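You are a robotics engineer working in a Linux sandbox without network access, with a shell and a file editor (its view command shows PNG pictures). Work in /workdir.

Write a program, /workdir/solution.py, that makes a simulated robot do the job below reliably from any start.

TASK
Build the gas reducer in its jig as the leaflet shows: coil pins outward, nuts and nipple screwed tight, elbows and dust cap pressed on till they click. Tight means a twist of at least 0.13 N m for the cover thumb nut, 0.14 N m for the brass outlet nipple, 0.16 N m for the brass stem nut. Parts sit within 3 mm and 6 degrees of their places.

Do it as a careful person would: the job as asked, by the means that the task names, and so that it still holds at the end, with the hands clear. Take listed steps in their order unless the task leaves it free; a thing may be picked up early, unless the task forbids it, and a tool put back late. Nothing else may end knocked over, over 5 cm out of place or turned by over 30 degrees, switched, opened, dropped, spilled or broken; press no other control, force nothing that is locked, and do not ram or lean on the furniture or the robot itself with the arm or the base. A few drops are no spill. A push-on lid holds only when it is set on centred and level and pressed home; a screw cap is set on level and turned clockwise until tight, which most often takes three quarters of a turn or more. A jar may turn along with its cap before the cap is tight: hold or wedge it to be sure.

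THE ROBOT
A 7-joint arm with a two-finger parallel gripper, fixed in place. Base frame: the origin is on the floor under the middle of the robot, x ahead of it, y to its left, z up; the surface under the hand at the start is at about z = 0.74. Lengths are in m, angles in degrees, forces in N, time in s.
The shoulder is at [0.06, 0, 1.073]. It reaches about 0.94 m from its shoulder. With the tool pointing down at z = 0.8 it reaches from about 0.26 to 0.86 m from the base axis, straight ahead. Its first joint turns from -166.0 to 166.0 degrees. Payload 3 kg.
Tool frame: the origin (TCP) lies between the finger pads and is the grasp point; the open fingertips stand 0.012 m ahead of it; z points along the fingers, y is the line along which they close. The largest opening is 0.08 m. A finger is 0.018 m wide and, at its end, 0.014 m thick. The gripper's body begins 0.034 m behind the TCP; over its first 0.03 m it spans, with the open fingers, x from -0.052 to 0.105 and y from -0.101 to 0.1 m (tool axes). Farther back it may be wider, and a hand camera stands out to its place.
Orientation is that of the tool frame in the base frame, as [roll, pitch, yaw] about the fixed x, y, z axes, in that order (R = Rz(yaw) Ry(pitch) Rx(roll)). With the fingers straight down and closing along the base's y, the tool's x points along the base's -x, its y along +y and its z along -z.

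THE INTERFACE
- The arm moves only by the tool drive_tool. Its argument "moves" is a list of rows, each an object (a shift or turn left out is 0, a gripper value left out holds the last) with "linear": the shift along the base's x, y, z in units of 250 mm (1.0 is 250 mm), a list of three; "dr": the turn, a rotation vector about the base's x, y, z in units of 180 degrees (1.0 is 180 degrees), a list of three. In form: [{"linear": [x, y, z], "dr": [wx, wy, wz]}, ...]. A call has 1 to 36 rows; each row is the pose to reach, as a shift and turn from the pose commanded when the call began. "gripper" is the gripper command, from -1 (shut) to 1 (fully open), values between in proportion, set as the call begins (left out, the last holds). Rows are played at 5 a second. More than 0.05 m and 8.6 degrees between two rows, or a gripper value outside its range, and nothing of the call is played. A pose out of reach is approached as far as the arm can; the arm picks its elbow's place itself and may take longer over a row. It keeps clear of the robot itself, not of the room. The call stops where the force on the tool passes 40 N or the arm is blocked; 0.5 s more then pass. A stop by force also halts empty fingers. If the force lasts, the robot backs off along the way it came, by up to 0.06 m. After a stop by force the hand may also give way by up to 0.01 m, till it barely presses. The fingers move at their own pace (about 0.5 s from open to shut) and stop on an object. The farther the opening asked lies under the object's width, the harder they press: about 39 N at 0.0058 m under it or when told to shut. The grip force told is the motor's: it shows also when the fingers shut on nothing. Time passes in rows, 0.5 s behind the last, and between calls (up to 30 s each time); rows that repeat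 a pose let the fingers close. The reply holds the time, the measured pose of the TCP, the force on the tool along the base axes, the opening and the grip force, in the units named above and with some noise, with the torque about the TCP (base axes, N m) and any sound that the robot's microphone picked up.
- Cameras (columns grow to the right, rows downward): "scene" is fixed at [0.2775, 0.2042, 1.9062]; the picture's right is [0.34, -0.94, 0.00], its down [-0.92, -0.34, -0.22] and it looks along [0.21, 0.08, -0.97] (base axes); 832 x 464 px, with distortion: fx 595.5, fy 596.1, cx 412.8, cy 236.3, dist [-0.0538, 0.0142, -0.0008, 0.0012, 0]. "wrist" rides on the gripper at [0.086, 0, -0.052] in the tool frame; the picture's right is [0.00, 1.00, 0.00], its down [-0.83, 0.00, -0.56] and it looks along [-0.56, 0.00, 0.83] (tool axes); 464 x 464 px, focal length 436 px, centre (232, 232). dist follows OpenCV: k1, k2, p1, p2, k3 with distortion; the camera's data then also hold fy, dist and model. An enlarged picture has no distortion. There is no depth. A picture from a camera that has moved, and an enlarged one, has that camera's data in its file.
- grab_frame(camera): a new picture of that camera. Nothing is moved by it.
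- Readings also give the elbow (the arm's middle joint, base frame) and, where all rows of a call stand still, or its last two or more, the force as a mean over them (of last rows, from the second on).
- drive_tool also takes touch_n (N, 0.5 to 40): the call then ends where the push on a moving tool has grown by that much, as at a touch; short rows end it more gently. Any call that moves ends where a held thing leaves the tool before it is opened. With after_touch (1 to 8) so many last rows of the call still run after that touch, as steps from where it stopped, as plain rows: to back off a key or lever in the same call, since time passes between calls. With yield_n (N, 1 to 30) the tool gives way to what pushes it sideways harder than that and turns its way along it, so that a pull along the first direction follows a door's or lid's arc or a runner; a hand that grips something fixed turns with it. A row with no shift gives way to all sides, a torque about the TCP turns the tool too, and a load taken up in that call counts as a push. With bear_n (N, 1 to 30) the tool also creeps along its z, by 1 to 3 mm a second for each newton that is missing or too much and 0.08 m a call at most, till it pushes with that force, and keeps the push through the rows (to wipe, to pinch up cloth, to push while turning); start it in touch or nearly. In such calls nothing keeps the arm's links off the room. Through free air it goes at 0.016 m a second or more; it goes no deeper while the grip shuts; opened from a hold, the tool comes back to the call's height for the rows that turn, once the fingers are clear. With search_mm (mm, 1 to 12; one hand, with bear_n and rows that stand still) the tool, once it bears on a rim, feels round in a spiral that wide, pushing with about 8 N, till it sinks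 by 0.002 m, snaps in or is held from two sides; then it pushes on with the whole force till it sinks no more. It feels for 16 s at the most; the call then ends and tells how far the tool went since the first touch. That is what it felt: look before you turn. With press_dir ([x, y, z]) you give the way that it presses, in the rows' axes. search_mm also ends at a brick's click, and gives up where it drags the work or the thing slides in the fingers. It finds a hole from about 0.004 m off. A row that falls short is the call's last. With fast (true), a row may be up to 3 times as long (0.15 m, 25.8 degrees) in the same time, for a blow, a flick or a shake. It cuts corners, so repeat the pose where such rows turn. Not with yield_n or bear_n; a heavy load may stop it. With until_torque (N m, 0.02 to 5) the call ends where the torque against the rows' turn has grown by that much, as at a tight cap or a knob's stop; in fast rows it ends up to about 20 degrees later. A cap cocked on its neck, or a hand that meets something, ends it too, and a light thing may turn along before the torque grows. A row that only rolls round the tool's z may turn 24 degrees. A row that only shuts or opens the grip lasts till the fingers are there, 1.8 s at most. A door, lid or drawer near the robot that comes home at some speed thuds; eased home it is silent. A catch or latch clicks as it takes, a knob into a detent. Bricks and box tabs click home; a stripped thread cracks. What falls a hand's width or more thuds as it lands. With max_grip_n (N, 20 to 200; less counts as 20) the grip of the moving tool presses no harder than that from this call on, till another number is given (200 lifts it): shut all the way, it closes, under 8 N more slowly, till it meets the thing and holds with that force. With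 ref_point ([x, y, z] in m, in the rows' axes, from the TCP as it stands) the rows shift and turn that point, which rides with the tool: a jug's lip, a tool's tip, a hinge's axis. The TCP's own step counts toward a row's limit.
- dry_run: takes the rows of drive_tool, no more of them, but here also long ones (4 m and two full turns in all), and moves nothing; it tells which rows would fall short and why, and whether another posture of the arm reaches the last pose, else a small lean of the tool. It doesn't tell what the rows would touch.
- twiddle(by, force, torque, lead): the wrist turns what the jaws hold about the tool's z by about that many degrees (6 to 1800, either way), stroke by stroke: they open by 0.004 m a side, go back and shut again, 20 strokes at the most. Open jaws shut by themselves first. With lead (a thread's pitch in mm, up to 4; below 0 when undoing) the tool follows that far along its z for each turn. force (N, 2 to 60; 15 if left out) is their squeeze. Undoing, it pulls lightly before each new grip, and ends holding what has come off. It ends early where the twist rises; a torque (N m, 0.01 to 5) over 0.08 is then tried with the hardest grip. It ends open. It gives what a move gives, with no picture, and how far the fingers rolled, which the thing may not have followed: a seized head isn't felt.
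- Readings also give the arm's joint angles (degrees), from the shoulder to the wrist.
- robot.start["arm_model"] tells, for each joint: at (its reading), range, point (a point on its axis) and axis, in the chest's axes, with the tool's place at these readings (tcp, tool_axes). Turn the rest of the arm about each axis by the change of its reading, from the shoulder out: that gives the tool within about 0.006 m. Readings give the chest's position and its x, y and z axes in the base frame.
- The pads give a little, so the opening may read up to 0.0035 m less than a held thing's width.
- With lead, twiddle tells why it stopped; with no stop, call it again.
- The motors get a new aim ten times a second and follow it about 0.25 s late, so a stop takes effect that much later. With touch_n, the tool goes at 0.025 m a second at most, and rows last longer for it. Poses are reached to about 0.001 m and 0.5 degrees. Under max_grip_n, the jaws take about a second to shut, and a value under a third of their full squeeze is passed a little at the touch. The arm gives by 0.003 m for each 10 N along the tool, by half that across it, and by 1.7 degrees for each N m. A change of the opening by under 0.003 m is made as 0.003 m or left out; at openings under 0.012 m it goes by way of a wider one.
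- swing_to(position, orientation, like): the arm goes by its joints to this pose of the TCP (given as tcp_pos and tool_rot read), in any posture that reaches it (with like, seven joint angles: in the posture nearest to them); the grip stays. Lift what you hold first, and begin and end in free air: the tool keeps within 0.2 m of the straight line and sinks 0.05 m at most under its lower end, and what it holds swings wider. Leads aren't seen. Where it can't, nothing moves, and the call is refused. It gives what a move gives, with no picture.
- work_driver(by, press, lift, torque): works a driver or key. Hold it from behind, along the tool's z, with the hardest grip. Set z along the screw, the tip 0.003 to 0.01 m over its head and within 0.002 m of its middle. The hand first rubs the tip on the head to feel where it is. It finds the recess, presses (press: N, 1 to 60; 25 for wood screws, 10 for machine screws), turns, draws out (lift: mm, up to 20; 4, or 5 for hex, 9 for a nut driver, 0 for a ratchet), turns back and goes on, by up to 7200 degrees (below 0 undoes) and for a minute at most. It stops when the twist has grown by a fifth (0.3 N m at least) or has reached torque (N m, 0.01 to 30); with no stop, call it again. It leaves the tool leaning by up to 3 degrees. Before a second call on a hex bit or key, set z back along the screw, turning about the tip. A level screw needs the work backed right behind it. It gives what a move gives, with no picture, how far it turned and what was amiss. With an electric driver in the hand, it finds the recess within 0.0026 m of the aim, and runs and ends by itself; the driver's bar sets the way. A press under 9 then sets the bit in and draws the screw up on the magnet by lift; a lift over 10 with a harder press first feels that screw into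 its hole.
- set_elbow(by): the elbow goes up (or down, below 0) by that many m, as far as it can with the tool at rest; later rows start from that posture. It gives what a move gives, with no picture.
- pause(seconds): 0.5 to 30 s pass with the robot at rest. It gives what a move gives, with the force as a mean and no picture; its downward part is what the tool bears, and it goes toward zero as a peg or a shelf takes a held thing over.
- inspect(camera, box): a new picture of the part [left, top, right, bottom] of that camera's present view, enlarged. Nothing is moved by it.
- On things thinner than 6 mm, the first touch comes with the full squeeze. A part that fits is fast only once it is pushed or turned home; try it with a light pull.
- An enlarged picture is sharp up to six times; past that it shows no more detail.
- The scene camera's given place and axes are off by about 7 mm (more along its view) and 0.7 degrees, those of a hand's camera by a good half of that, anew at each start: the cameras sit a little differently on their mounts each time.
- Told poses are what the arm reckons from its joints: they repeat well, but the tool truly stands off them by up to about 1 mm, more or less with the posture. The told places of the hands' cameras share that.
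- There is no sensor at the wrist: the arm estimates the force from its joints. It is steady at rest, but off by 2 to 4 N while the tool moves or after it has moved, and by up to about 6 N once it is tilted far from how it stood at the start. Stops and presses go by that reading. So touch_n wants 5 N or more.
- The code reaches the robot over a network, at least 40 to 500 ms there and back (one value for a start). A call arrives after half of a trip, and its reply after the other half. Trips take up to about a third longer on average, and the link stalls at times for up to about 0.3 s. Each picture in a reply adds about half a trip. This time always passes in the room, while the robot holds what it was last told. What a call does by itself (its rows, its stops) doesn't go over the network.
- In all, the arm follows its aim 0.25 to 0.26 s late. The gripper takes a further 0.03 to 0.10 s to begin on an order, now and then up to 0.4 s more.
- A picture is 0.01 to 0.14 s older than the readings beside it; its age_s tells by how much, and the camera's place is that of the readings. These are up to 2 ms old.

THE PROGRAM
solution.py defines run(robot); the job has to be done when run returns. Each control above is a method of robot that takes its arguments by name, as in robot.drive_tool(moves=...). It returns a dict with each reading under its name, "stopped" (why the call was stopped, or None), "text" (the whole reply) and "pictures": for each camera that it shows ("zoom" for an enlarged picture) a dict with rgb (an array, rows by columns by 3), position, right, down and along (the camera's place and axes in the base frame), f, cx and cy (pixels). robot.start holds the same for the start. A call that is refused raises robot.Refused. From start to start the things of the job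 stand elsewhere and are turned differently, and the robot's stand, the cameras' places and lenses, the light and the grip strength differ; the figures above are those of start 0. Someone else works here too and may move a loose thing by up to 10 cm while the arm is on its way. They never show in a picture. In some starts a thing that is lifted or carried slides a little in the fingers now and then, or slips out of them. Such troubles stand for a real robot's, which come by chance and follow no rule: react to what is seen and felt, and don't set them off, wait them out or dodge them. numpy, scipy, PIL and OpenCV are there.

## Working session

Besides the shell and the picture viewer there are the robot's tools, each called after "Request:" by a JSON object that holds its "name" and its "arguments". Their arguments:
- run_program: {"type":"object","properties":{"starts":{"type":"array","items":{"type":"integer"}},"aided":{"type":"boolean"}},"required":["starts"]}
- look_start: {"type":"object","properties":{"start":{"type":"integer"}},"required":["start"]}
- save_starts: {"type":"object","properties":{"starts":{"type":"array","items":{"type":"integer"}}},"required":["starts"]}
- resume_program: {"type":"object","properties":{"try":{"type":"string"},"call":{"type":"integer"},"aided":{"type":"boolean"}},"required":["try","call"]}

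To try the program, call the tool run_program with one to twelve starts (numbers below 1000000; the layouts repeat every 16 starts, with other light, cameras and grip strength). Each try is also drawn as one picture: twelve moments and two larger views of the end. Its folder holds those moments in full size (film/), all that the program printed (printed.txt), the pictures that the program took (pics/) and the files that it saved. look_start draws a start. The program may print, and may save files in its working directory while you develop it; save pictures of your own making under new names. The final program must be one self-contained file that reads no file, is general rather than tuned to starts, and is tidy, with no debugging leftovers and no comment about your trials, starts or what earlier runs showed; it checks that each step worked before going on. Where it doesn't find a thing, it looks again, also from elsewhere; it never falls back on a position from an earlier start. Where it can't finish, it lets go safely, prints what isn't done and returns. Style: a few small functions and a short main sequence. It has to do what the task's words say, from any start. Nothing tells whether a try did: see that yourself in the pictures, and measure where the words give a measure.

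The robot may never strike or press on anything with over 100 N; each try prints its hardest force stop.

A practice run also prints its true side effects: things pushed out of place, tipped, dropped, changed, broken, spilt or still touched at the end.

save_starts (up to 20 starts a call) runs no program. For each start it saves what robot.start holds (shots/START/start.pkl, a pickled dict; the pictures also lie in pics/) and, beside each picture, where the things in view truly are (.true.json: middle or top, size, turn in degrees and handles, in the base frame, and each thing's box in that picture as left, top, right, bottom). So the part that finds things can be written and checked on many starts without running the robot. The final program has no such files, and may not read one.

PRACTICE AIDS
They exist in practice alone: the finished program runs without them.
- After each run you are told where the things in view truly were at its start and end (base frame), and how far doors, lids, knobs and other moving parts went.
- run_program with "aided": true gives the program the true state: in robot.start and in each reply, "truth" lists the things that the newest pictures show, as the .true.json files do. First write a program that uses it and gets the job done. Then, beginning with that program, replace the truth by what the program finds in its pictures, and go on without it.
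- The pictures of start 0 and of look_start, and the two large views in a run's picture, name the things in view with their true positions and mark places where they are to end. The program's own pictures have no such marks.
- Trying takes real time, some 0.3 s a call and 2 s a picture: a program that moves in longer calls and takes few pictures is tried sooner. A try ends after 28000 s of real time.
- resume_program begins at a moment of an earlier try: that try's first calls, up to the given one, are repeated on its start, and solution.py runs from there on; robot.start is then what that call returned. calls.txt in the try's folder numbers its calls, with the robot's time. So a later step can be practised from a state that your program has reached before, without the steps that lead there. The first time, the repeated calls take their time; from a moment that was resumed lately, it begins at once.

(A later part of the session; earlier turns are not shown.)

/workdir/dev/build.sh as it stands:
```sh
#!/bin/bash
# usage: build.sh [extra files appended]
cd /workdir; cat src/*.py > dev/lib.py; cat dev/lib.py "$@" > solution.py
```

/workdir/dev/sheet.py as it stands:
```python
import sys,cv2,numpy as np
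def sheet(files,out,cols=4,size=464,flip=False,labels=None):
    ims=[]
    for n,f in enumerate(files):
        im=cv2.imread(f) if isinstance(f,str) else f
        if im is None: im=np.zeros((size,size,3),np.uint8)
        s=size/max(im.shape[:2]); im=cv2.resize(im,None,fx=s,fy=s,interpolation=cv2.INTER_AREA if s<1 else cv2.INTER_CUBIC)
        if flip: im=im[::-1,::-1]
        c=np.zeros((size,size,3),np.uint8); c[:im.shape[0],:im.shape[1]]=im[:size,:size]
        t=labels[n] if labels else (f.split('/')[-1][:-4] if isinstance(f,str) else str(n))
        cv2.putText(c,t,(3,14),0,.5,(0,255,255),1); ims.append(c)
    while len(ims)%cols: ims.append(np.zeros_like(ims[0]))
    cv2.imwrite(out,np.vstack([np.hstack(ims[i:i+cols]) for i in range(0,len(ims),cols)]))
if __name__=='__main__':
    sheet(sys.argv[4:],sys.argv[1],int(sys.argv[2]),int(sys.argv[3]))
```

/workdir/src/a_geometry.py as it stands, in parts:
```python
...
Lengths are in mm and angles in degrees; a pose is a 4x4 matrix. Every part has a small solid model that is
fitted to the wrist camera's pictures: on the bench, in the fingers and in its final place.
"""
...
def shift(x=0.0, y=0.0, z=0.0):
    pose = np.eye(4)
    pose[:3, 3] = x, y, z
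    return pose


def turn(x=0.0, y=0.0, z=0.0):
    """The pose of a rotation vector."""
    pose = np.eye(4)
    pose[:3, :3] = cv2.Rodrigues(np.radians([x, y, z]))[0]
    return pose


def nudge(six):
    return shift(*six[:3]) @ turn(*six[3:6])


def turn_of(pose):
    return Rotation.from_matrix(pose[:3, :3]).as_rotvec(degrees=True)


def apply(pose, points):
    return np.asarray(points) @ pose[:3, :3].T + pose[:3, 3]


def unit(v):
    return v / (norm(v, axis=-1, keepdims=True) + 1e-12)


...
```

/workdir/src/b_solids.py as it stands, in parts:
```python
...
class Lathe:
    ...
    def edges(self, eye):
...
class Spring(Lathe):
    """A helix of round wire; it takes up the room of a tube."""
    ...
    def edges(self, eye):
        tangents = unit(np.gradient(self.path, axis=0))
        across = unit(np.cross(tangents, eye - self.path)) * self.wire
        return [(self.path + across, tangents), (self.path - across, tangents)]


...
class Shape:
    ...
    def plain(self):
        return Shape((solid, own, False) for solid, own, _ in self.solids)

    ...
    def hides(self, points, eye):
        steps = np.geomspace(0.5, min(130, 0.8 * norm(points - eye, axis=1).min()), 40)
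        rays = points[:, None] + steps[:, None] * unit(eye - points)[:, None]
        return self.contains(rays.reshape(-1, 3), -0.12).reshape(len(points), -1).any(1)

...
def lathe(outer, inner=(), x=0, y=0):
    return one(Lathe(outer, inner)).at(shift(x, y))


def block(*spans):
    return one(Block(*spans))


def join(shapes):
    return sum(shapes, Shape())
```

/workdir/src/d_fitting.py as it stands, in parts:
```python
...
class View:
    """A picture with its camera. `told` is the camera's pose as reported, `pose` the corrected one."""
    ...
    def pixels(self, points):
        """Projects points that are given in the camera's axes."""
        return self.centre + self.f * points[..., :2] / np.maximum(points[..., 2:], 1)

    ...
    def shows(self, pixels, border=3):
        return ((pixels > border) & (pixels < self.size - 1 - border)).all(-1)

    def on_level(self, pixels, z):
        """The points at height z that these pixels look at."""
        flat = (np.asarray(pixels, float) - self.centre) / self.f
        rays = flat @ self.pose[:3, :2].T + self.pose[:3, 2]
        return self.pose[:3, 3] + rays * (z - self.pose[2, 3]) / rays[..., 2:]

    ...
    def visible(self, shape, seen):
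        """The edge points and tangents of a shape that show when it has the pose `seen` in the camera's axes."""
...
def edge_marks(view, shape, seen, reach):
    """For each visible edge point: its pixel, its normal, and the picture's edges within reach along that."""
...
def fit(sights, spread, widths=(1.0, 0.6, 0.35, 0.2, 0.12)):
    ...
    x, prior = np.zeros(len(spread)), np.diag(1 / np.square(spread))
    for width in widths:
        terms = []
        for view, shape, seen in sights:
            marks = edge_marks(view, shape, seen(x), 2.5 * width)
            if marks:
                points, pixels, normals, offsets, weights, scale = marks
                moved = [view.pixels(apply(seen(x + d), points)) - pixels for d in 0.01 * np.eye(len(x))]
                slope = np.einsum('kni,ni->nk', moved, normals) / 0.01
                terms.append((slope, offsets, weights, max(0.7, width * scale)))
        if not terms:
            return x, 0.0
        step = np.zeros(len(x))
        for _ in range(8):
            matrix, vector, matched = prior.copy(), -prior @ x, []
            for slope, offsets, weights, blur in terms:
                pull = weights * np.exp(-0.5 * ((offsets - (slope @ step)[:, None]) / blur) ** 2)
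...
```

```bash
cd /workdir; dev/build.sh; cat > dev/tools.py <<'EOF'
import sys,pickle; sys.path.insert(0,'/workdir/dev')
from lib import *
from sheet import sheet
def mosaic_view(path,n=4,corr=np.eye(4)):
    d=pickle.load(open(path,'rb')); t=d['tiles']; c=dict(t[n+1]); c['cx']=c['cy']=232*n
    c['rgb']=np.vstack([np.hstack([t[j*n+i]['rgb'] for i in range(n)]) for j in range(n)]); return View(c,corr)
def overlay(view,shape,seen,s=1,gain=1.3,im=None,col=(0,255,255)):
    if im is None:
        im=np.clip(view.rgb[...,::-1]*gain,0,255).astype(np.uint8); im=cv2.resize(im,None,fx=s,fy=s,interpolation=cv2.INTER_CUBIC)
    p,t=view.visible(shape,seen)
    if len(p):
      for u in view.pixels(apply(seen,p)): cv2.circle(im,tuple(np.round(((u+.5)*s-.5)*8).astype(int)),9,col,-1,cv2.LINE_AA,3)
    return im
def dimfit(views,make,D,seen,spread,widths,free=None,sig=1.0,x0=None):
    """make(D)->shape (or list per view); seen(i,x)->pose in camera."""
    keys=[k for k in D if free is None or k in free]; D0=dict(D); n=len(spread)
    x=np.zeros(n+len(keys)); 
    if x0 is not None: x[:n]=x0
    prior=np.diag(1/np.square(list(spread)+[sig]*len(keys)))
    cur=lambda x:{**D0,**{k:D0[k]+x[n+j] for j,k in enumerate(keys)}}
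    for width in widths:
        terms=[]; shapes=[make(cur(x+d)) for d in 1e-3*np.eye(len(x))[n:]]; shape=make(cur(x))
        for i,v in enumerate(views):
            S=seen(i,x[:n]); eye=inv(S)[:3,3]; P,T=shape.edges(eye)
            m=edge_marks(v,shape,S,2.5*width)
            if not m: continue
            pts,pix,nor,off,w,sc=m
            keep=v.shows(v.pixels(apply(S,P))); keep[keep]=~shape.hides(P[keep],eye)
            mv=[v.pixels(apply(seen(i,x[:n]+d),pts))-pix for d in 1e-3*np.eye(n)]
            for sh in shapes:
                Q=sh.edges(eye)[0]
                mv.append(v.pixels(apply(S,Q[keep]))-pix if len(Q)==len(P) else 0*pix)
            terms.append((np.einsum('kni,ni->nk',mv,nor)/1e-3,off,w,max(.7,width*sc)))
        step=np.zeros(len(x))
        for _ in range(8):
            A,b,M=prior.copy(),-prior@x,[]
            for J,off,w,bl in terms:
                pull=w*np.exp(-.5*((off-(J@step)[:,None])/bl)**2); M.append(pull.max(1).mean())
                pull/=(pull.sum(1,keepdims=True)+.15)*(2*bl)**2
                A+=J.T@(J*pull.sum(1,keepdims=True)); b+=J.T@(pull*off).sum(1)
            step=np.linalg.solve(A,b)
        x=x+step
    print('match',np.round(M,2),'x',np.round(x[:n],2))
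    sd=np.sqrt(np.diag(np.linalg.inv(A)))[n:]
    print(', '.join(f'{k}={v:.2f}'+('?' if k in keys and sd[keys.index(k)]>.1 else '') for k,v in cur(x).items()))
    return x[:n],cur(x)
EOF
cat > dev/fitjig.py <<'EOF'
from tools import *
V=[mosaic_view(f'/workdir/runs/004_start0/j{k}.pkl') for k in (0,1,2,3,5)]
D=dict(R=68,Ri=58,H=54.5,c=.5,floor=24.7,S=52.33,pr=9,sr=3,sh=69.7,sc=1,pegx=29.7,pegr=4.5,pegh=34.2,pegc=1.1,seatx=-32,seatr=10.2,seath=32.6,seatc=.5,seati=5.2,seatic=.9,
 inx=92.8,inR=17.5,inH=40.3,inc=.5,br=11.2,bh=52.6,bc=.6,bi=6.5,bic=1,py=-96.9,wx=45.5,wr=13.8,wh=44.5,wc=.4,wi=7.3,wic=.9,orr=16.6,oh=46,oc=.3,ow=12.9,ol=44.5,oi=8.2,oic=.9,mh=32,
 stx=-99.8,str=6.2,sth=84.5,stc=2,st2=4.5,st2h=94.8,st2c=1.2,sb=46,px=122.5,py0=-129.4,py1=88,ph=6,fx0=-15.8,fx1=-4.1,fy0=6.9,fy1=11.5,fh=53,fs=44.3,boltx=108,bolty0=-115.2,bolty1=73.4,boltr=6.3,bolth=7)
def make(D):
    g=type('g',(),D)
    def top(r,h,c,b): return [(r,b),(r,h-c),(r-c,h)]
    def hole(r,h,c,b): return [(r,b),(r,h-c),(r+c,h)]
    L=[lathe(top(g.R,g.H,g.c,6),[(g.Ri,g.floor),(g.Ri,g.H)]),block((-g.px,g.px),(g.py0,g.py1),(0,g.ph)),
       lathe(top(g.pegr,g.pegh,g.pegc,g.floor),x=g.pegx),lathe(top(g.seatr,g.seath,g.seatc,g.floor),hole(g.seati,g.seath,g.seatic,g.floor),x=g.seatx),
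       lathe(top(g.inR,g.inH,g.inc,6),x=g.inx),lathe(top(g.br,g.bh,g.bc,g.inH),hole(g.bi,g.bh,g.bic,g.inH),x=g.inx),
       lathe(top(g.orr,g.oh,g.oc,g.mh),hole(g.oi,g.ol,g.oic,g.mh)+[(g.ow,g.ol),(g.ow,g.oh)],y=g.py),
       lathe(top(g.str,g.sth,g.stc,g.sb)+top(g.st2,g.st2h,g.st2c,g.sth),x=g.stx),
       block((-60,60),(-112,-62),(6,g.mh)).plain(),block((-122,-60),(-22,22),(6,g.sb)).plain(),block((60,80),(-12,12),(6,31)).plain()]
    for s in(-1,1):
        L+=[lathe(top(g.wr,g.wh,g.wc,g.mh),hole(g.wi,g.wh,g.wic,g.mh),x=s*g.wx,y=g.py)]
        L+=[block((g.fx0,g.fx1),sorted((s*g.fy0,s*g.fy1)),(g.floor,g.fs))]
        for a,b in((g.fx0,g.fx0+2.5),(g.fx1-2.5,g.fx1)): L+=[block((a,b),sorted((s*g.fy0,s*g.fy1)),(g.fs,g.fh))]
        for t in(-1,1):
            L+=[lathe(top(g.pr,g.H,.5,6)+top(g.sr,g.sh,g.sc,g.H),x=s*g.S,y=t*g.S)]
        for y in (g.bolty0,g.bolty1): L+=[lathe([(g.boltr,6),(g.boltr,g.bolth)],x=s*g.boltx,y=y),lathe([(4.8,6),(4.8,11)],x=s*g.boltx,y=y).plain()]
    return join(L)
J0=shift(497.03,424.66,740)@turn(z=-44.96)
def seen(i,x): return inv(V[i].pose@nudge(x[6:12]))@J0@nudge(x[:6])
sp=[3,3,3,.01,.01,1,2,2,2,.4,.4,.4]
x,_=dimfit(V,make,D,seen,sp,[1.5,1,.6,.4,.3],free=['R','Ri','S'])
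x,D=dimfit(V,make,D,seen,sp,[.5,.4,.3,.2,.2,.12,.12,.08],free=[k for k in D if k!='H'],x0=x)
pickle.dump((x,D),open('/workdir/dev/jig.pkl','wb'))
for i in range(5): cv2.imwrite(f'/workdir/pics/ov{i}.png',overlay(V[i],make(D),seen(i,x)))
EOF
cd dev; time python3 fitjig.py
```

```text
match [0.57 0.53 0.59 0.58 0.59] x [-1.69 -1.85  0.96 -0.01  0.01 -0.11  1.3  -0.65 -2.2   0.24  0.01  0.09]
R=67.36, Ri=57.28, H=54.50, c=0.50, floor=24.70, S=52.44, pr=9.00, sr=3.00, sh=69.70, sc=1.00, pegx=29.70, pegr=4.50, pegh=34.20, pegc=1.10, seatx=-32.00, seatr=10.20, seath=32.60, seatc=0.50, seati=5.20, seatic=0.90, inx=92.80, inR=17.50, inH=40.30, inc=0.50, br=11.20, bh=52.60, bc=0.60, bi=6.50, bic=1.00, py=-96.90, wx=45.50, wr=13.80, wh=44.50, wc=0.40, wi=7.30, wic=0.90, orr=16.60, oh=46.00, oc=0.30, ow=12.90, ol=44.50, oi=8.20, oic=0.90, mh=32.00, stx=-99.80, str=6.20, sth=84.50, stc=2.00, st2=4.50, st2h=94.80, st2c=1.20, sb=46.00, px=122.50, py0=-129.40, py1=88.00, ph=6.00, fx0=-15.80, fx1=-4.10, fy0=6.90, fy1=11.50, fh=53.00, fs=44.30, boltx=108.00, bolty0=-115.20, bolty1=73.40, boltr=6.30, bolth=7.00
match [0.52 0.53 0.38 0.6  0.46] x [-2.09 -1.48  1.57 -0.    0.02  0.01  1.6  -0.62 -5.77  0.21 -0.03 -0.05]
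R=68.16, Ri=58.08, H=54.50, c=0.57, floor=22.43, S=53.18, pr=8.94, sr=2.99, sh=68.98, sc=1.01, pegx=30.08, pegr=4.43, pegh=32.36, pegc=1.20, seatx=-32.18, seatr=10.03, seath=31.41, seatc=0.60, seati=5.23, seatic=0.83, inx=94.30, inR=17.03, inH=40.43, inc=0.57, br=10.95, bh=52.47, bc=0.54, bi=6.33, bic=1.02, py=-98.27, wx=46.16, wr=14.00, wh=44.38, wc=0.58, wi=7.34, wic=1.02, orr=16.64, oh=45.91, oc=-0.01, ow=13.05, ol=44.39, oi=8.34, oic=0.83, mh=29.09, stx=-102.26, str=5.77, sth=83.59, stc=-0.02, st2=3.78, st2h=93.51, st2c=0.74, sb=44.61, px=124.12, py0=-131.10, py1=88.99, ph=4.64, fx0=-16.03, fx1=-4.19, fy0=6.87, fy1=11.79, fh=51.12, fs=43.08, boltx=110.10, bolty0=-117.20, bolty1=74.89, boltr=6.35, bolth=4.96
real	0m39.898s
user	1m6.571s
sys	0m0.735s
```

```bash
cd /workdir/dev; python3 - <<'EOF'
s=open('fitjig.py').read()
s=s[:s.index('def seen(i,x)')]+'''
X=[]
for i,v in enumerate(V):
    x,m=fit([(v,make(D),lambda x:inv(v.pose)@J0@nudge(x))],[3,3,3,1,1,1],[2.5,1.5,1,.6,.4,.3]); print(np.round(x,2),m); X.append(inv(v.pose)@J0@nudge(x))
def seen(i,x): return X[i]@nudge(x[6*i:6*i+6])
x,D=dimfit(V,make,D,seen,[1,1,1,.5,.5,.5]*5,[.4,.3,.2,.2,.12,.12,.08],free=[k for k in D if k not in('H','S')])
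pickle.dump(([seen(i,x) for i in range(5)],[v.told for v in V],D),open('/workdir/dev/jig.pkl','wb'))
for i in range(5): cv2.imwrite(f'/workdir/pics/ov{i}.png',overlay(V[i],make(D),seen(i,x)))
from scipy.optimize import least_squares
S=[seen(i,x) for i in range(5)]
def res(y):
    out=[]
    for v,s in zip(V,S):
        s=s.copy(); s[:3,3]*=y[12]
        E=inv(J0@nudge(y[:6]))@v.told@nudge(y[6:12])@s
        out+=list(E[:3,3])+list(turn_of(E)*2)
    return out
r=least_squares(res,[0]*12+[1]); print(np.round(r.x,4)); print(np.round(np.reshape(r.fun,(5,6)),2))
'''
open('fitjig.py','w').write(s)
EOF
time python3 fitjig.py
```

```text
[-0.1   0.09 -1.16 -0.14  0.03 -0.09] 0.5423551425095126
[-0.25  0.51  0.06 -0.05  0.03  0.  ] 0.5174405365378335
[ 0.86 -3.11  0.17 -0.02 -0.16  0.08] 0.5795324071899286
[-2.11 -5.65 -0.65 -0.56 -0.23 -0.07] 0.6200168326887904
[ 0.96 -0.97 -1.02  0.18 -0.16  0.  ] 0.5805017305609157
match [0.63 0.59 0.62 0.67 0.6 ] x [-0.07  0.11  1.89  0.25  0.07  0.03 -0.09 -0.21  1.13  0.13  0.14  0.
 -0.4   0.19  1.26  0.24  0.11 -0.04 -0.21  0.67  1.76  0.59  0.04  0.11
 -0.36 -0.14  1.43  0.01  0.25 -0.02]
R=67.04, Ri=57.11, H=54.50, c=0.59, floor=23.03, S=52.33, pr=8.73, sr=2.94, sh=68.68, sc=0.98, pegx=29.60, pegr=4.35, pegh=32.80, pegc=1.18, seatx=-31.57, seatr=9.86, seath=31.81, seatc=0.59, seati=5.15, seatic=0.81, inx=92.71, inR=16.76, inH=40.81, inc=0.58, br=10.78, bh=52.50, bc=0.55, bi=6.22, bic=1.01, py=-96.66, wx=45.38, wr=13.76, wh=44.61, wc=0.57, wi=7.21, wic=1.00, orr=16.37, oh=46.07, oc=-0.01, ow=12.82, ol=44.59, oi=8.20, oic=0.81, mh=29.58, stx=-100.61, str=5.70, sth=81.30, stc=1.89, st2=3.98, st2h=92.75, st2c=1.04, sb=44.60, px=123.02, py0=-129.25, py1=88.46, ph=4.52, fx0=-15.69, fx1=-4.05, fy0=6.74, fy1=11.61, fh=51.38, fs=42.58, boltx=108.41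, bolty0=-115.43, bolty1=73.87, boltr=6.30, bolth=5.90
[-2.1460e+00 -1.4577e+00  4.8560e-01  4.3400e-02  4.2000e-03  1.2870e-01
  1.9385e+00 -1.4285e+00 -5.7463e+00  5.1000e-02 -8.6200e-02 -1.8690e-01
  1.0172e+00]
[[ 0.13  0.04 -0.03  0.04  0.01 -0.02]
 [-0.04 -0.07 -0.06 -0.03 -0.01 -0.03]
 [ 0.17  0.06  0.24 -0.   -0.01  0.04]
 [-0.08  0.    0.01 -0.02 -0.03  0.03]
 [-0.18 -0.03 -0.16  0.    0.04 -0.02]]
real	0m32.901s
user	0m54.347s
sys	0m0.699s
```

```bash
cd /workdir/dev; cat > fitjig2.py <<'EOF'
exec(open('fitjig.py').read().split('X=[]')[0])
S,_,D=pickle.load(open('jig.pkl','rb'))
k=75/(52.33*2**.5)
for key in D: D[key]=56+(D[key]-54.5)*k if key in 'H floor sh pegh seath inH bh wh oh ol mh sth st2h sb ph fh fs bolth'.split() else D[key]*k
print({a:round(b,2) for a,b in D.items()})
def seen(i,x): return inv(V[i].pose@nudge(x[6:12]))@J0@nudge(x[:6])
x,D=dimfit(V,make,D,seen,[3,3,3,.05,.05,1,4,4,4,.4,.4,.4],[.6,.4,.3,.2,.15],free=[],x0=[-2.1,-1.45,0,0,0,.13,1.9,-1.4,-5,.05,-.08,-.18])
im=overlay(V[2],make(D),seen(2,x)); cv2.imwrite('/workdir/pics/ov.png',im[:1500])
EOF
python3 fitjig2.py | cut -c1-1500
```

```text
{'R': np.float64(67.94), 'Ri': np.float64(57.88), 'H': 56.0, 'c': np.float64(0.59), 'floor': np.float64(24.11), 'S': 53.03, 'pr': np.float64(8.84), 'sr': np.float64(2.98), 'sh': np.float64(70.37), 'sc': np.float64(1.0), 'pegx': np.float64(30.0), 'pegr': np.float64(4.41), 'pegh': np.float64(34.0), 'pegc': np.float64(1.19), 'seatx': np.float64(-32.0), 'seatr': np.float64(10.0), 'seath': np.float64(33.0), 'seatc': np.float64(0.6), 'seati': np.float64(5.22), 'seatic': np.float64(0.82), 'inx': np.float64(93.96), 'inR': np.float64(16.98), 'inH': np.float64(42.12), 'inc': np.float64(0.59), 'br': np.float64(10.93), 'bh': np.float64(53.97), 'bc': np.float64(0.55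), 'bi': np.float64(6.3), 'bic': np.float64(1.03), 'py': np.float64(-97.96), 'wx': np.float64(45.98), 'wr': np.float64(13.95), 'wh': np.float64(45.98), 'wc': np.float64(0.57), 'wi': np.float64(7.31), 'wic': np.float64(1.02), 'orr': np.float64(16.59), 'oh': np.float64(47.46), 'oc': np.float64(-0.01), 'ow': np.float64(13.0), 'ol': np.float64(45.96), 'oi': np.float64(8.31), 'oic': np.float64(0.82), 'mh': np.float64(30.75), 'stx': np.float64(-101.96), 'str': np.float64(5.78), 'sth': np.float64(83.16), 'stc': np.float64(1.91), 'st2': np.float64(4.03), 'st2h': np.float64(94.76), 'st2c': np.float64(1.05), 'sb': np.float64(45.97), 'px': np.float64(124.68), 'py0': np.float64(-130.99), 'py1': np.float64(89.65), 'ph': np.float64(5.35), 'fx0': np.float64(-15.9), 'fx1': np.float64(-4.11), 'fy0': np.float64(6.83), 'fy1': np.float64(11.77), '
match [0.56 0.6  0.56 0.66 0.51] x [-2.02 -1.53 -0.02  0.04  0.08 -0.04  1.59 -0.91 -4.85  0.16 -0.03  0.01]
R=67.94, Ri=57.88, H=56.00, c=0.59, floor=24.11, S=53.03, pr=8.84, sr=2.98, sh=70.37, sc=1.00, pegx=30.00, pegr=4.41, pegh=34.00, pegc=1.19, seatx=-32.00, seatr=10.00, seath=33.00, seatc=0.60, seati=5.22, seatic=0.82, inx=93.96, inR=16.98, inH=42.12, inc=0.59, br=10.93, bh=53.97, bc=0.55, bi=6.30, bic=1.03, py=-97.96, wx=45.98, wr=13.95, wh=45.98, wc=0.57, wi=7.31, wic=1.02, orr=16.59, oh=47.46, oc=-0.01, ow=13.00, ol=45.96, oi=8.31, oic=0.82, mh=30.75, stx=-101.96, str=5.78, sth=83.16, stc=1.91, st2=4.03, st2h=94.76, st2c=1.05, sb=45.97, px=124.68, py0=-130.99, py1=89.65, ph=5.35, fx0=-15.90, fx1=-4.11, fy0=6.83, fy1=11.77, fh=52.84, fs=43.92, boltx=109.87, bolty0=-116.98, bolty1=74.86, boltr=6.38, bolth=6.75
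```

View /workdir/pics/ov.png

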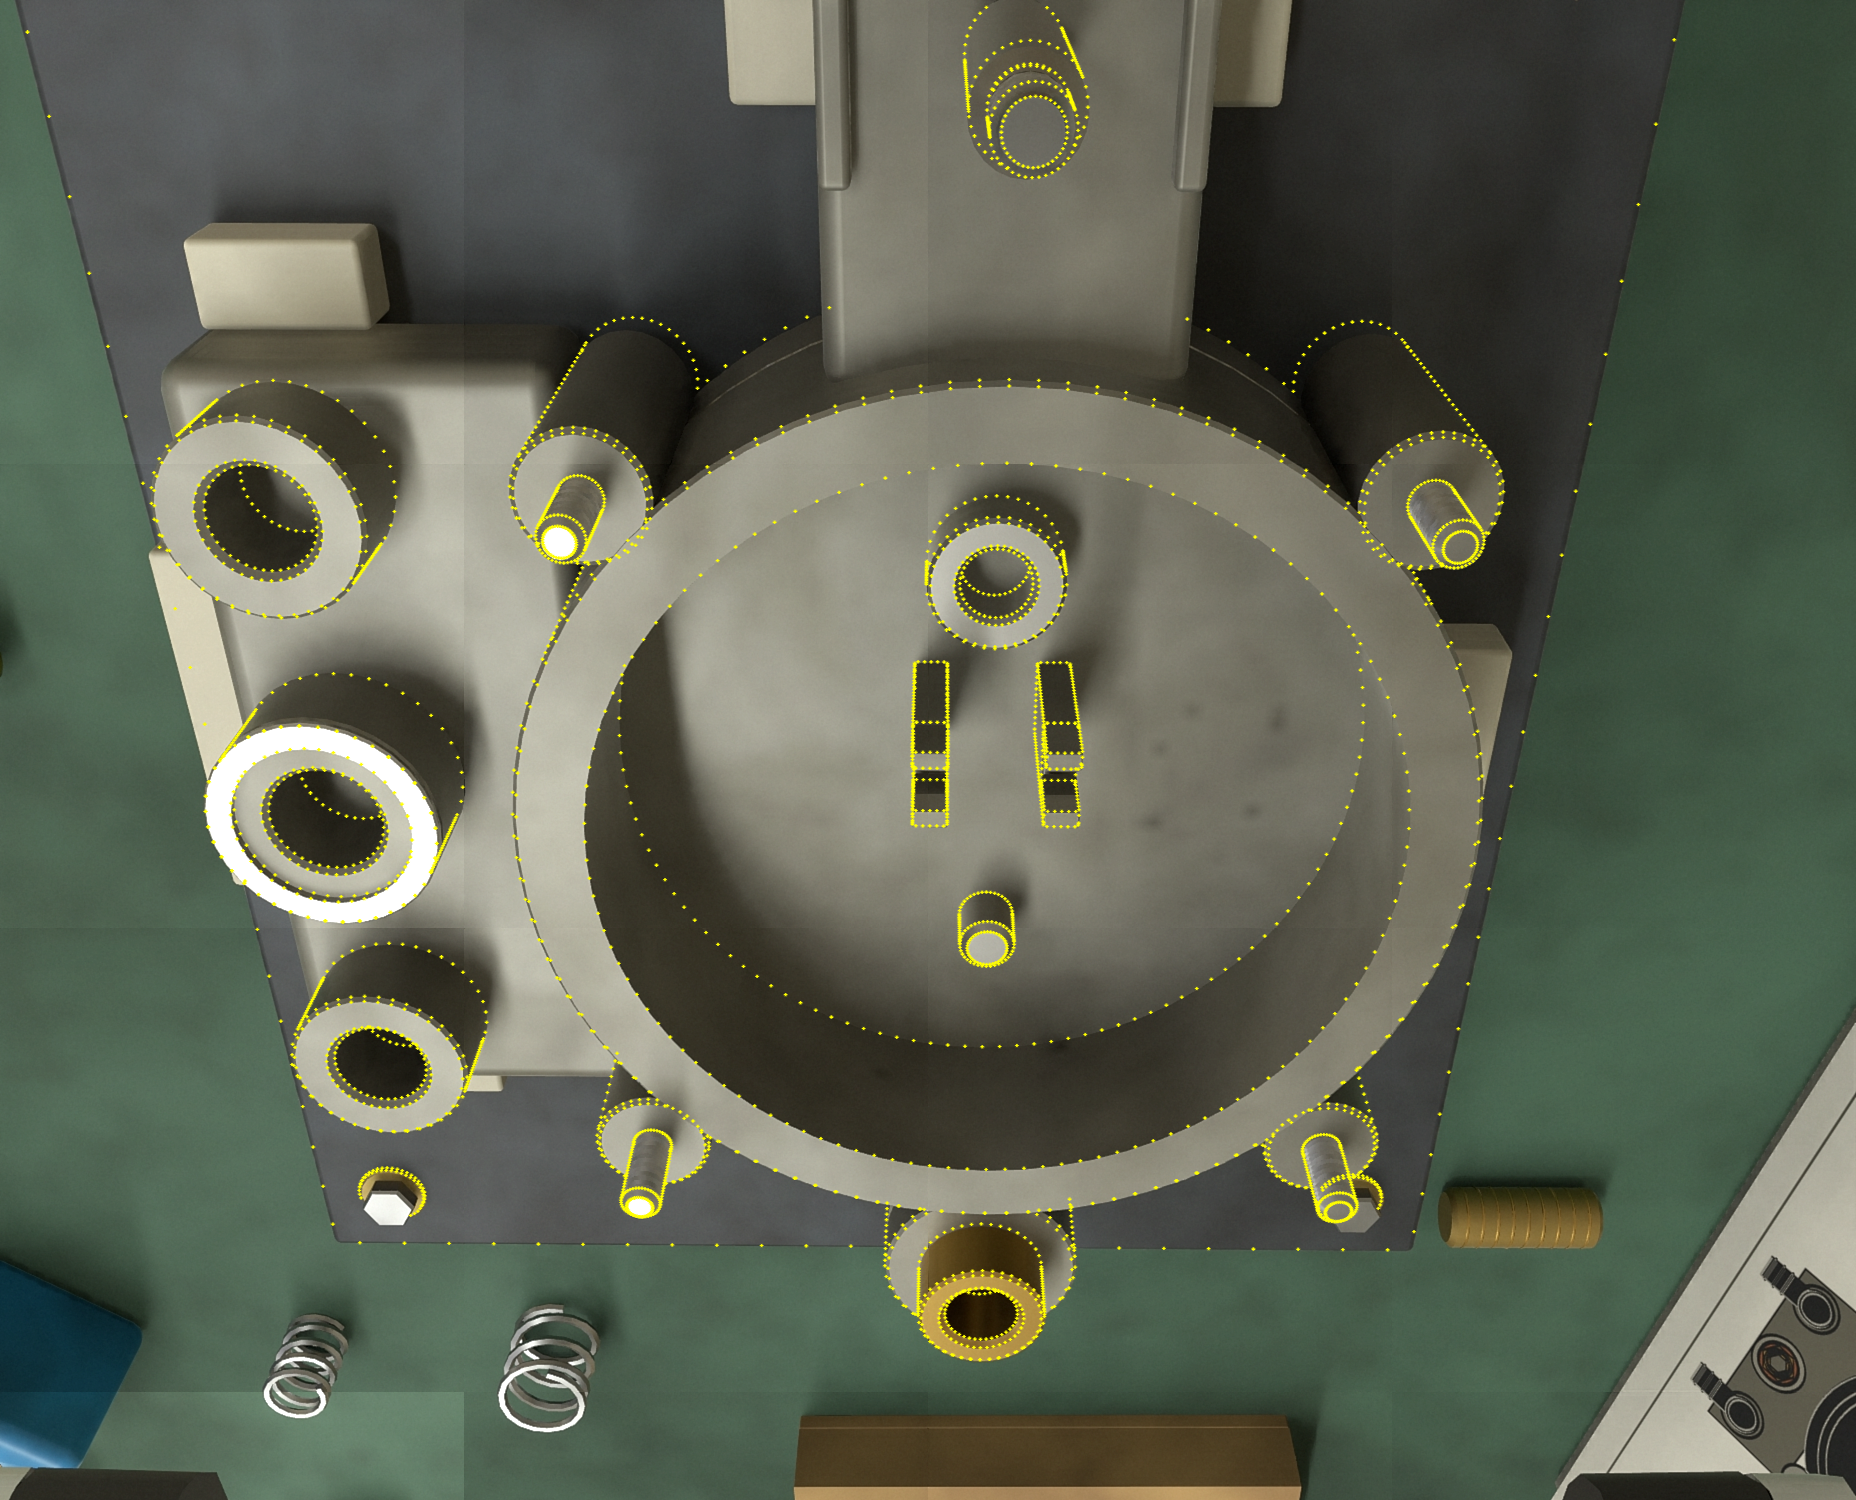

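```bash
cd /workdir/dev; cat > meas.py <<'EOF'
from tools import *
CAL=nudge([1.59,-0.91,-4.85,0.16,-0.03,0.01])
def vw(n): return View(pickle.load(open(f'/workdir/runs/005_start0/{n}_zoom.pkl'.replace('_zoom',''),'rb'))['pictures']['zoom'],CAL)
def tri(obs):
    A=np.zeros((3,3));b=np.zeros(3)
    for v,uv in obs:
        e=v.pose[:3,3]; d=unit(v.on_level(463-np.array(uv)%464,740)-e);M=np.eye(3)-np.outer(d,d);A+=M;b+=M@e
    return np.linalg.solve(A,b)-[0,0,740]
def T(n,a,b): return tri([(vw(n+'0'),a),(vw(n+'1'),b)])
def L(n,a,z): return vw(n).on_level(463-np.array(a)%464,740+z)-[0,0,740]
if __name__=='__main__':
    np.set_printoptions(precision=1,suppress=True)
    print('nut',T('nut',(1167,207),(1633,123)))
    print('seat',T('seat',(1178,198),(1640,120)))
    print('snut',T('snut',(1100,1251),(1452,1134)))
    print('cap',T('cap',(1130,829),(1475,608)))
    print('coil',T('coil',(248,642),(733,589)), T('coil',(142,813),(550,620)),T('coil',(175,821),(552,638)),T('coil',(268,843),(555,690)))
    print('lever nub',T('lever',(240,221),(701,201)),'ends',T('lever',(130,381),(523,192)),T('lever',(179,404),(511,216)),T('lever',(302,47),(893,218)))
    print('sw',T('swasher',(247,676),(708,671)),'peg',T('swasher',(250,673),(708,655)))
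    print('cw',T('cwasher',(1177,680),(1635,673)),'peg',T('cwasher',(1177,677),(1635,648)))
    for a,b in [((60,1193),(617,1091)),((187,1139),(701,1129)),((290,1095),(798,1174)),((303,1199),(671,1205)),((395,1154),(773,1263)),((348,1030),(927,1195))]: print('block',T('block',a,b))
    print('dia',T('dia',(1164,690),(1627,676)),[L('dia0',a,2) for a in[(1078,523),(1338,607),(1254,873),(985,782)]])
    print('cover',T('cover',(230,1146),(699,1123)),[L('cover0',a,3) for a in[(273,984),(431,1193),(200,1357),(52,1132)]])
    print('gasket',[L('gasket0',a,13.5) for a in[(1052,994),(1326,1044),(1279,1325),(994,1270)]])
    print('elbow top',T('elbow',(194,352),(544,227)), 'barb end',L('elbow1',(745,325),9))
    print('nipple',L('nipple0',(78,160),8),L('nipple0',(303,430),9),L('nipple1',(517,303),9))
    print('strainer',T('strainer',(287,806),(744,760)))
EOF
python3 meas.py
```

```text
nut [389.2 231.5  15.7]
seat [690.  -10.9  17.4]
snut [901.1 149.   16.3]
cap [494.7 112.9  23.7]
coil [460.  168.6  39.3] [428.1 175.7  28.9] [428.8 170.   28.7] [430.7 154.1  28.4]
lever nub [605.8  79.7  11.8] ends [570.4  98.    7.5] [567.   87.3   8.6] [645.2  71.4   7.3]
sw [675.  230.1  30.9] peg [675.1 229.8  32.9]
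cw [636.8 266.8  30.9] peg [636.8 266.8  33.7]
block [683.1 300.3  20.1]
block [729.8 255.   20.3]
block [772.7 213.5  19.9]
block [713.9 192.6  19.8]
block [752.  156.   19.8]
block [825.6 193.5  22.4]
dia [341.  605.6  14.8] [array([344.8, 680.5,   2. ]), array([416.2, 602. ,   2. ]), array([337.3, 530.8,   2. ]), array([266. , 609.5,   2. ])]
cover [162.4 707.3  27.5] [array([184.5, 779. ,   3. ]), array([233.8, 685. ,   3. ]), array([139.9, 635.8,   3. ]), array([ 90.3, 729.4,   3. ])]
gasket [array([207.9, 557.7,  13.5]), array([294.5, 497. ,  13.5]), array([233.5, 410. ,  13.5]), array([147. , 471. ,  13.5])]
elbow top [843.5 288.1   9.9] barb end [872.9 263.4   9. ]
nipple [369.9 316.    8. ] [356.1 255.5   9. ] [355.5 255.6   9. ]
strainer [642.2 410.    6.9]
```

```bash
cd /workdir/dev; cat > fitparts.py <<'EOF'
from meas import *
def top(r,h,c,b): return [(r,b),(r,h-c),(r-c,h)]
def both(r,b,h,c,c0=None): c0=c if c0 is None else c0; return [(r-c0,b),(r,b+c0),(r,h-c),(r-c,h)]
def G(D): return type('g',(),D)
def nut(D): g=G(D); return lathe([(g.r0,0),(g.r0,g.h0)]+both(g.r,g.h0,g.h,g.c),[(g.ri,0),(g.ri,g.h)])
def seat(D): g=G(D); return lathe([(g.r0-g.c0,0),(g.r0,g.c0),(g.r0,g.h0)]+both(g.r,g.h0,g.h,g.c),[(g.ri,g.h-.1),(g.ri,g.h)])
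def cap(D): g=G(D); return lathe([(g.r,0)]+top(g.r,g.h0,g.c,0)[1:]+both(g.r,g.h0,g.h,g.c))
def wash(D): g=G(D); return lathe(both(g.r,g.b,g.h,g.c),[(g.ri,g.b),(g.ri,g.h)])+lathe([(g.pr0,20),(g.pr0,g.b)]+top(g.pr,g.ph,g.pc,g.b))
def strainer(D): g=G(D); return lathe(both(g.r,0,g.h,g.c))
def lugs(g): return join(lathe([(g.lr,g.lb),(g.lr,g.lt)],[(g.li,g.lb),(g.li,g.lt)],x=s*g.S,y=t*g.S) for s in(-1,1) for t in(-1,1))
def gasket(D): g=G(D); return lathe([(g.R,g.lb),(g.R,g.lt)],[(g.Ri,g.lb),(g.Ri,g.lt)])+lugs(g)
def dia(D): g=G(D); return lathe([(g.R,g.lb),(g.R,g.lt),(g.r1,g.lt),(g.r1,g.h1)]+top(g.r,g.h,g.c,g.h1))+lugs(g)
def cover(D): g=G(D); return lathe([(g.R,g.lb),(g.R,g.lt),(g.r1,g.lt)])+lathe([(g.r1,g.lt),(42,13),(g.r,g.h1)]).plain()+lathe(top(g.r,g.h,g.c,g.h1)+[(g.r2,g.h),(g.r2,g.h2)])+lugs(g)
def lever(D): g=G(D); return block((g.x0,g.x1),(-g.w,g.w),(0,g.t))+lathe(top(g.r,g.h,g.c,g.t))+lathe([(g.pr,-g.pl),(g.pr,g.pl)]).at(shift(g.px,0,g.pz)@turn(x=90))
def coil(D): g=G(D); return block((g.x0,g.x1),(-g.w,g.w),(0,g.t))+lathe([(g.r,g.t),(g.r,g.h)],[(g.ri,g.t),(g.ri,g.h)])+join(block((g.p0,g.x0),sorted((s*g.y0,s*g.y1)),(g.z0,g.z1)) for s in(-1,1))
def spring(D): g=G(D); return one(Spring(g.r,g.h,g.n,g.w))
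def elbow(D):
    g=G(D); barb=[(g.br,g.r-3)]
    for k in range(3): a=g.b0+k*g.bp; barb+=[(g.br,a),(g.rr,a),(g.rr,a+g.bw),(g.br,a+g.bw)]
    barb+=[(g.br,g.bl-g.bc),(g.br-g.bc,g.bl)]
    return lathe([(g.r0-g.c0,0),(g.r0,g.c0),(g.r0,g.o0),(g.r0,g.o1),(g.r0,g.h0)]+both(g.r,g.h0,g.h,g.c,g.c1))+lathe(barb,[(g.bi,15),(g.bi,g.bl)]).at(shift(z=g.bz)@turn(y=90))
def nipple(D):
    g=G(D); return lathe([(g.r0-g.c0,0),(g.r0,g.c0),(g.r0,g.h0)],[(g.ri,0),(g.ri,g.h0)])+lathe([(g.hr,g.h0),(g.hr,g.h1)])+lathe([(g.r,g.h1),(g.r,g.b0),(g.br,g.b1),(g.br,g.b2),(g.r1,g.h)],[(g.ri,g.h1),(g.ri,g.h)])
lie=lambda x,y,z,yaw,roll=0: shift(x,y,740+z)@turn(z=yaw)@turn(y=90)@turn(z=roll)
up=lambda x,y,yaw=0: shift(x,y,740)@turn(z=yaw)
UP=[1,1,.3,.01,.01,2]; ANY=[1,1,.7,2,2,2]
J=dict(
nut=(nut,dict(r0=7,h0=4,r=9.8,h=16,c=.7,ri=3.3),up(389.2,231.5),UP,['h']),
snut=(nut,dict(r0=9,h0=4,r=11.8,h=16,c=.7,ri=4.3),up(901.1,149),UP,['h']),
seat=(seat,dict(r0=4.9,c0=.8,h0=9,r=8,h=18,c=.8,ri=2.4),up(690,-10.9),UP,[]),
cap=(cap,dict(r=13.8,h0=21.5,h=24,c=.7),up(494.7,112.9),UP,[]),
swasher=(wash,dict(r=12,b=29,h=31,c=.5,ri=6.3,pr0=8,pr=5.8,ph=33,pc=.7),up(675,230),UP,[]),
cwasher=(wash,dict(r=12.5,b=29,h=31,c=.5,ri=8.6,pr0=10,pr=8,ph=33.5,pc=.7),up(636.8,266.8),UP,[]),
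strainer=(strainer,dict(r=6,h=30,c=1.2),lie(642.2,410,6,45),ANY,[]),
gasket=(gasket,dict(R=68,Ri=58,lb=12,lt=13.5,lr=9,li=3.4,S=53.03),up(220.7,483.9,-35),UP,['S']),
dia=(dia,dict(R=68,lb=0,lt=1.5,lr=9,li=3.4,S=53.03,r1=36,h1=3,r=6.6,h=15,c=1),up(341,605.6,-47.8),UP,['S']),
cover=(cover,dict(R=68,lb=0,lt=3,lr=9,li=3.4,S=53.03,r1=60,h1=17,r=15,h=27,c=1.5,r2=10.5,h2=27.5),up(162.3,707.3,-62.2),UP,['S']),
lever=(lever,dict(x0=-40,x1=40,w=5.6,t=8,r=2.5,h=12,c=.5,pr=1.4,pl=13,px=-10,pz=4),up(605.8,79.7,161),UP,[]),
coil=(coil,dict(x0=-20,x1=20,w=17.5,t=39,r=11,h=39.5,ri=6.1,p0=-31,y0=5,y1=11,z0=28,z1=29),up(460,168.6,7),UP,[]),
nspring=(spring,dict(r=6,h=18,n=5,w=.8),up(505,212,70),[1,1,.3,.01,.01,20],['n']),
wspring=(spring,dict(r=8.6,h=20,n=4.5,w=.85),up(541,250,120),[1,1,.3,.01,.01,20],['n']),
elbow=(elbow,dict(r=11,r0=7,c0=1,o0=4.5,o1=6.5,h0=12,h=42,c=2,c1=2,bz=30,br=7.5,rr=8.2,b0=21,bp=5.5,bw=1.4,bl=36,bc=1,bi=5.2),lie(877.5,312.8,11,216,90),ANY,[]),
nipple=(nipple,dict(r0=8,c0=.8,h0=11,ri=5.5,hr=11.5,h1=19,r=7.9,b0=54,br=8.7,b1=57,b2=60,r1=7.8,h=62),lie(355.6,255.5,9.5,77),ANY,[]),
)
if __name__=='__main__':
  ims=[]
  for name in sys.argv[1:]:
    make,D,P,sp,fixed=J[name]; V=[vw(name+'0'),vw(name+'1')]; print('==',name)
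    if name=='elbow' : P=max([P,P@turn(z=180)],key=lambda Q:-norm(apply(Q,[36,0,30])[:2]-[872.9,263.4]))
    big=name in('gasket','dia','cover')
    def seen(i,x): return inv(V[i].pose)@shift(*(x[6:9]*(i-.5)))@shift(*x[:3])@P@np.vstack([np.hstack([P[:3,:3].T@turn(*x[3:6])[:3,:3]@P[:3,:3],np.zeros((3,1))]),[0,0,0,1]])
    sp=list(sp)+[.3,.3,.1]
    x,_=dimfit(V,make,D,seen,sp,[2,1.5,1,.7,.5],free=[])
    x,D=dimfit(V,make,D,seen,sp,[.7,.5,.4,.3,.2,.2,.12,.12,.08],free=[k for k in D if k not in fixed],x0=x)
    ims+=[overlay(V[i],make(D),seen(i,x)) for i in(0,1)]
  sheet(ims,'/workdir/pics/ov.png',flip=True)
EOF
python3 fitparts.py nut snut seat cap swasher cwasher strainer gasket dia cover | awk '/^match/{m=$0;n=0;next} /^==/{print;k=0;next} {k++; if(k==2) print m "\n" $0}'
```

```text
== nut
match [0.85 0.68] x [-0.03 -0.06 -0.25 -0.   -0.    0.    0.21 -0.08 -0.02]
r0=7.21, h0=4.97, r=10.01, h=16.00, c=0.61, ri=3.33
== snut
match [0.68 0.72] x [ 0.15  0.15  0.12 -0.   -0.    0.   -0.15  0.1   0.01]
r0=8.21, h0=4.92, r=11.99, h=16.00, c=0.63, ri=4.30
== seat
match [0.93 0.83] x [-0.01  0.11  0.18  0.    0.    0.   -0.15  0.19  0.01]
r0=4.95, c0=0.57?, h0=8.09?, r=7.98, h=17.19?, c=0.82, ri=2.31
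== cap
match [0.76 0.68] x [-0.03  0.17  0.15  0.   -0.   -0.   -0.51  0.07  0.02]
r=14.56, h0=21.51, h=22.75, c=-0.00
== swasher
match [0.64 0.59] x [-0.01  0.06  0.01  0.    0.   -0.   -0.6  -0.19  0.04]
r=11.99, b=30.52, h=30.53, c=0.00, ri=5.69, pr0=7.89, pr=5.64, ph=32.25, pc=0.01
== cwasher
match [0.8  0.68] x [ 0.07 -0.02 -0.    0.    0.    0.   -0.43 -0.13  0.02]
r=12.49, b=29.48, h=30.53, c=-0.00, ri=7.85, pr0=10.09, pr=7.82, ph=32.26, pc=0.01
== strainer
match [0.64 0.57] x [ 0.32  0.64 -0.3   0.3  -0.3   0.1  -0.18  0.02 -0.  ]
r=6.02, h=27.97?, c=1.05
== gasket
match [0.86 0.64] x [-0.1  -0.03  0.05 -0.    0.01 -0.04 -0.35 -0.08  0.03]
R=68.02, Ri=56.66, lb=13.03?, lt=13.03?, lr=9.06, li=3.25, S=53.03
== dia
match [0.84 0.67] x [ 0.15 -0.    0.14 -0.01  0.    0.06  0.15 -0.35 -0.05]
R=67.94, lb=1.74?, lt=1.79?, lr=8.92, li=3.38, S=53.03, r1=35.77, h1=2.81?, r=6.51, h=14.76?, c=-0.12
== cover
match [0.59 0.61] x [ 0.04 -0.11 -0.01 -0.01  0.    0.03  0.27 -0.3  -0.11]
R=68.01, lb=-0.04?, lt=3.39?, lr=9.05, li=3.45, S=53.03, r1=60.03, h1=15.62?, r=16.11, h=27.68?, c=1.23, r2=11.08, h2=27.75?
```

```bash
cd /workdir/dev; python3 fitparts.py lever coil nspring wspring elbow nipple | awk '/^match/{m=$0;n=0;next} /^==/{print;k=0;next} {k++; if(k==2) print m "\n" $0}'
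```

```text
== lever
match [0.59 0.63] x [ 0.03 -0.02 -0.13 -0.    0.   -0.62 -0.16 -0.06 -0.01]
x0=-39.75, x1=39.81, w=5.58, t=8.07, r=2.57, h=11.93, c=-0.06, pr=1.35, pl=13.24, px=-9.99, pz=4.05?
== coil
match [0.72 0.53] x [ 0.03  0.12  0.14 -0.   -0.   -0.25 -0.47  0.06  0.01]
x0=-19.93, x1=19.04, w=15.42, t=38.80, r=11.45, h=38.93, ri=6.10, p0=-30.98, y0=5.03, y1=10.95, z0=28.80, z1=28.81
== nspring
match [0.38 0.26] x [-0.69 -0.09  0.1  -0.    0.    9.46  0.18  0.08  0.02]
r=5.87, h=17.98, n=5.00, w=0.00
== wspring
match [0.37 0.16] x [-0.23 -0.   -0.25 -0.    0.   15.2   0.24 -0.12 -0.02]
r=8.31, h=20.19, n=4.50, w=0.35
== elbow
match [0.57 0.59] x [-0.88 -0.87 -0.26  4.79  3.5   0.   -0.42 -0.05 -0.07]
r=10.95, r0=7.02, c0=0.60?, o0=4.47?, o1=6.42?, h0=12.91?, h=41.48?, c=2.03, c1=2.57?, bz=30.29?, br=7.37, rr=7.36, b0=20.81, bp=6.02, bw=0.00, bl=35.98, bc=0.45, bi=5.41
== nipple
match [0.53 0.52] x [ 0.07 -0.27 -0.12 -1.73  0.4  -0.06 -0.34 -0.34  0.04]
r0=7.83, c0=0.37, h0=11.40, ri=5.70, hr=10.95, h1=19.89, r=7.95, b0=53.45?, br=7.98, b1=57.68?, b2=61.06, r1=7.94, h=61.09
```

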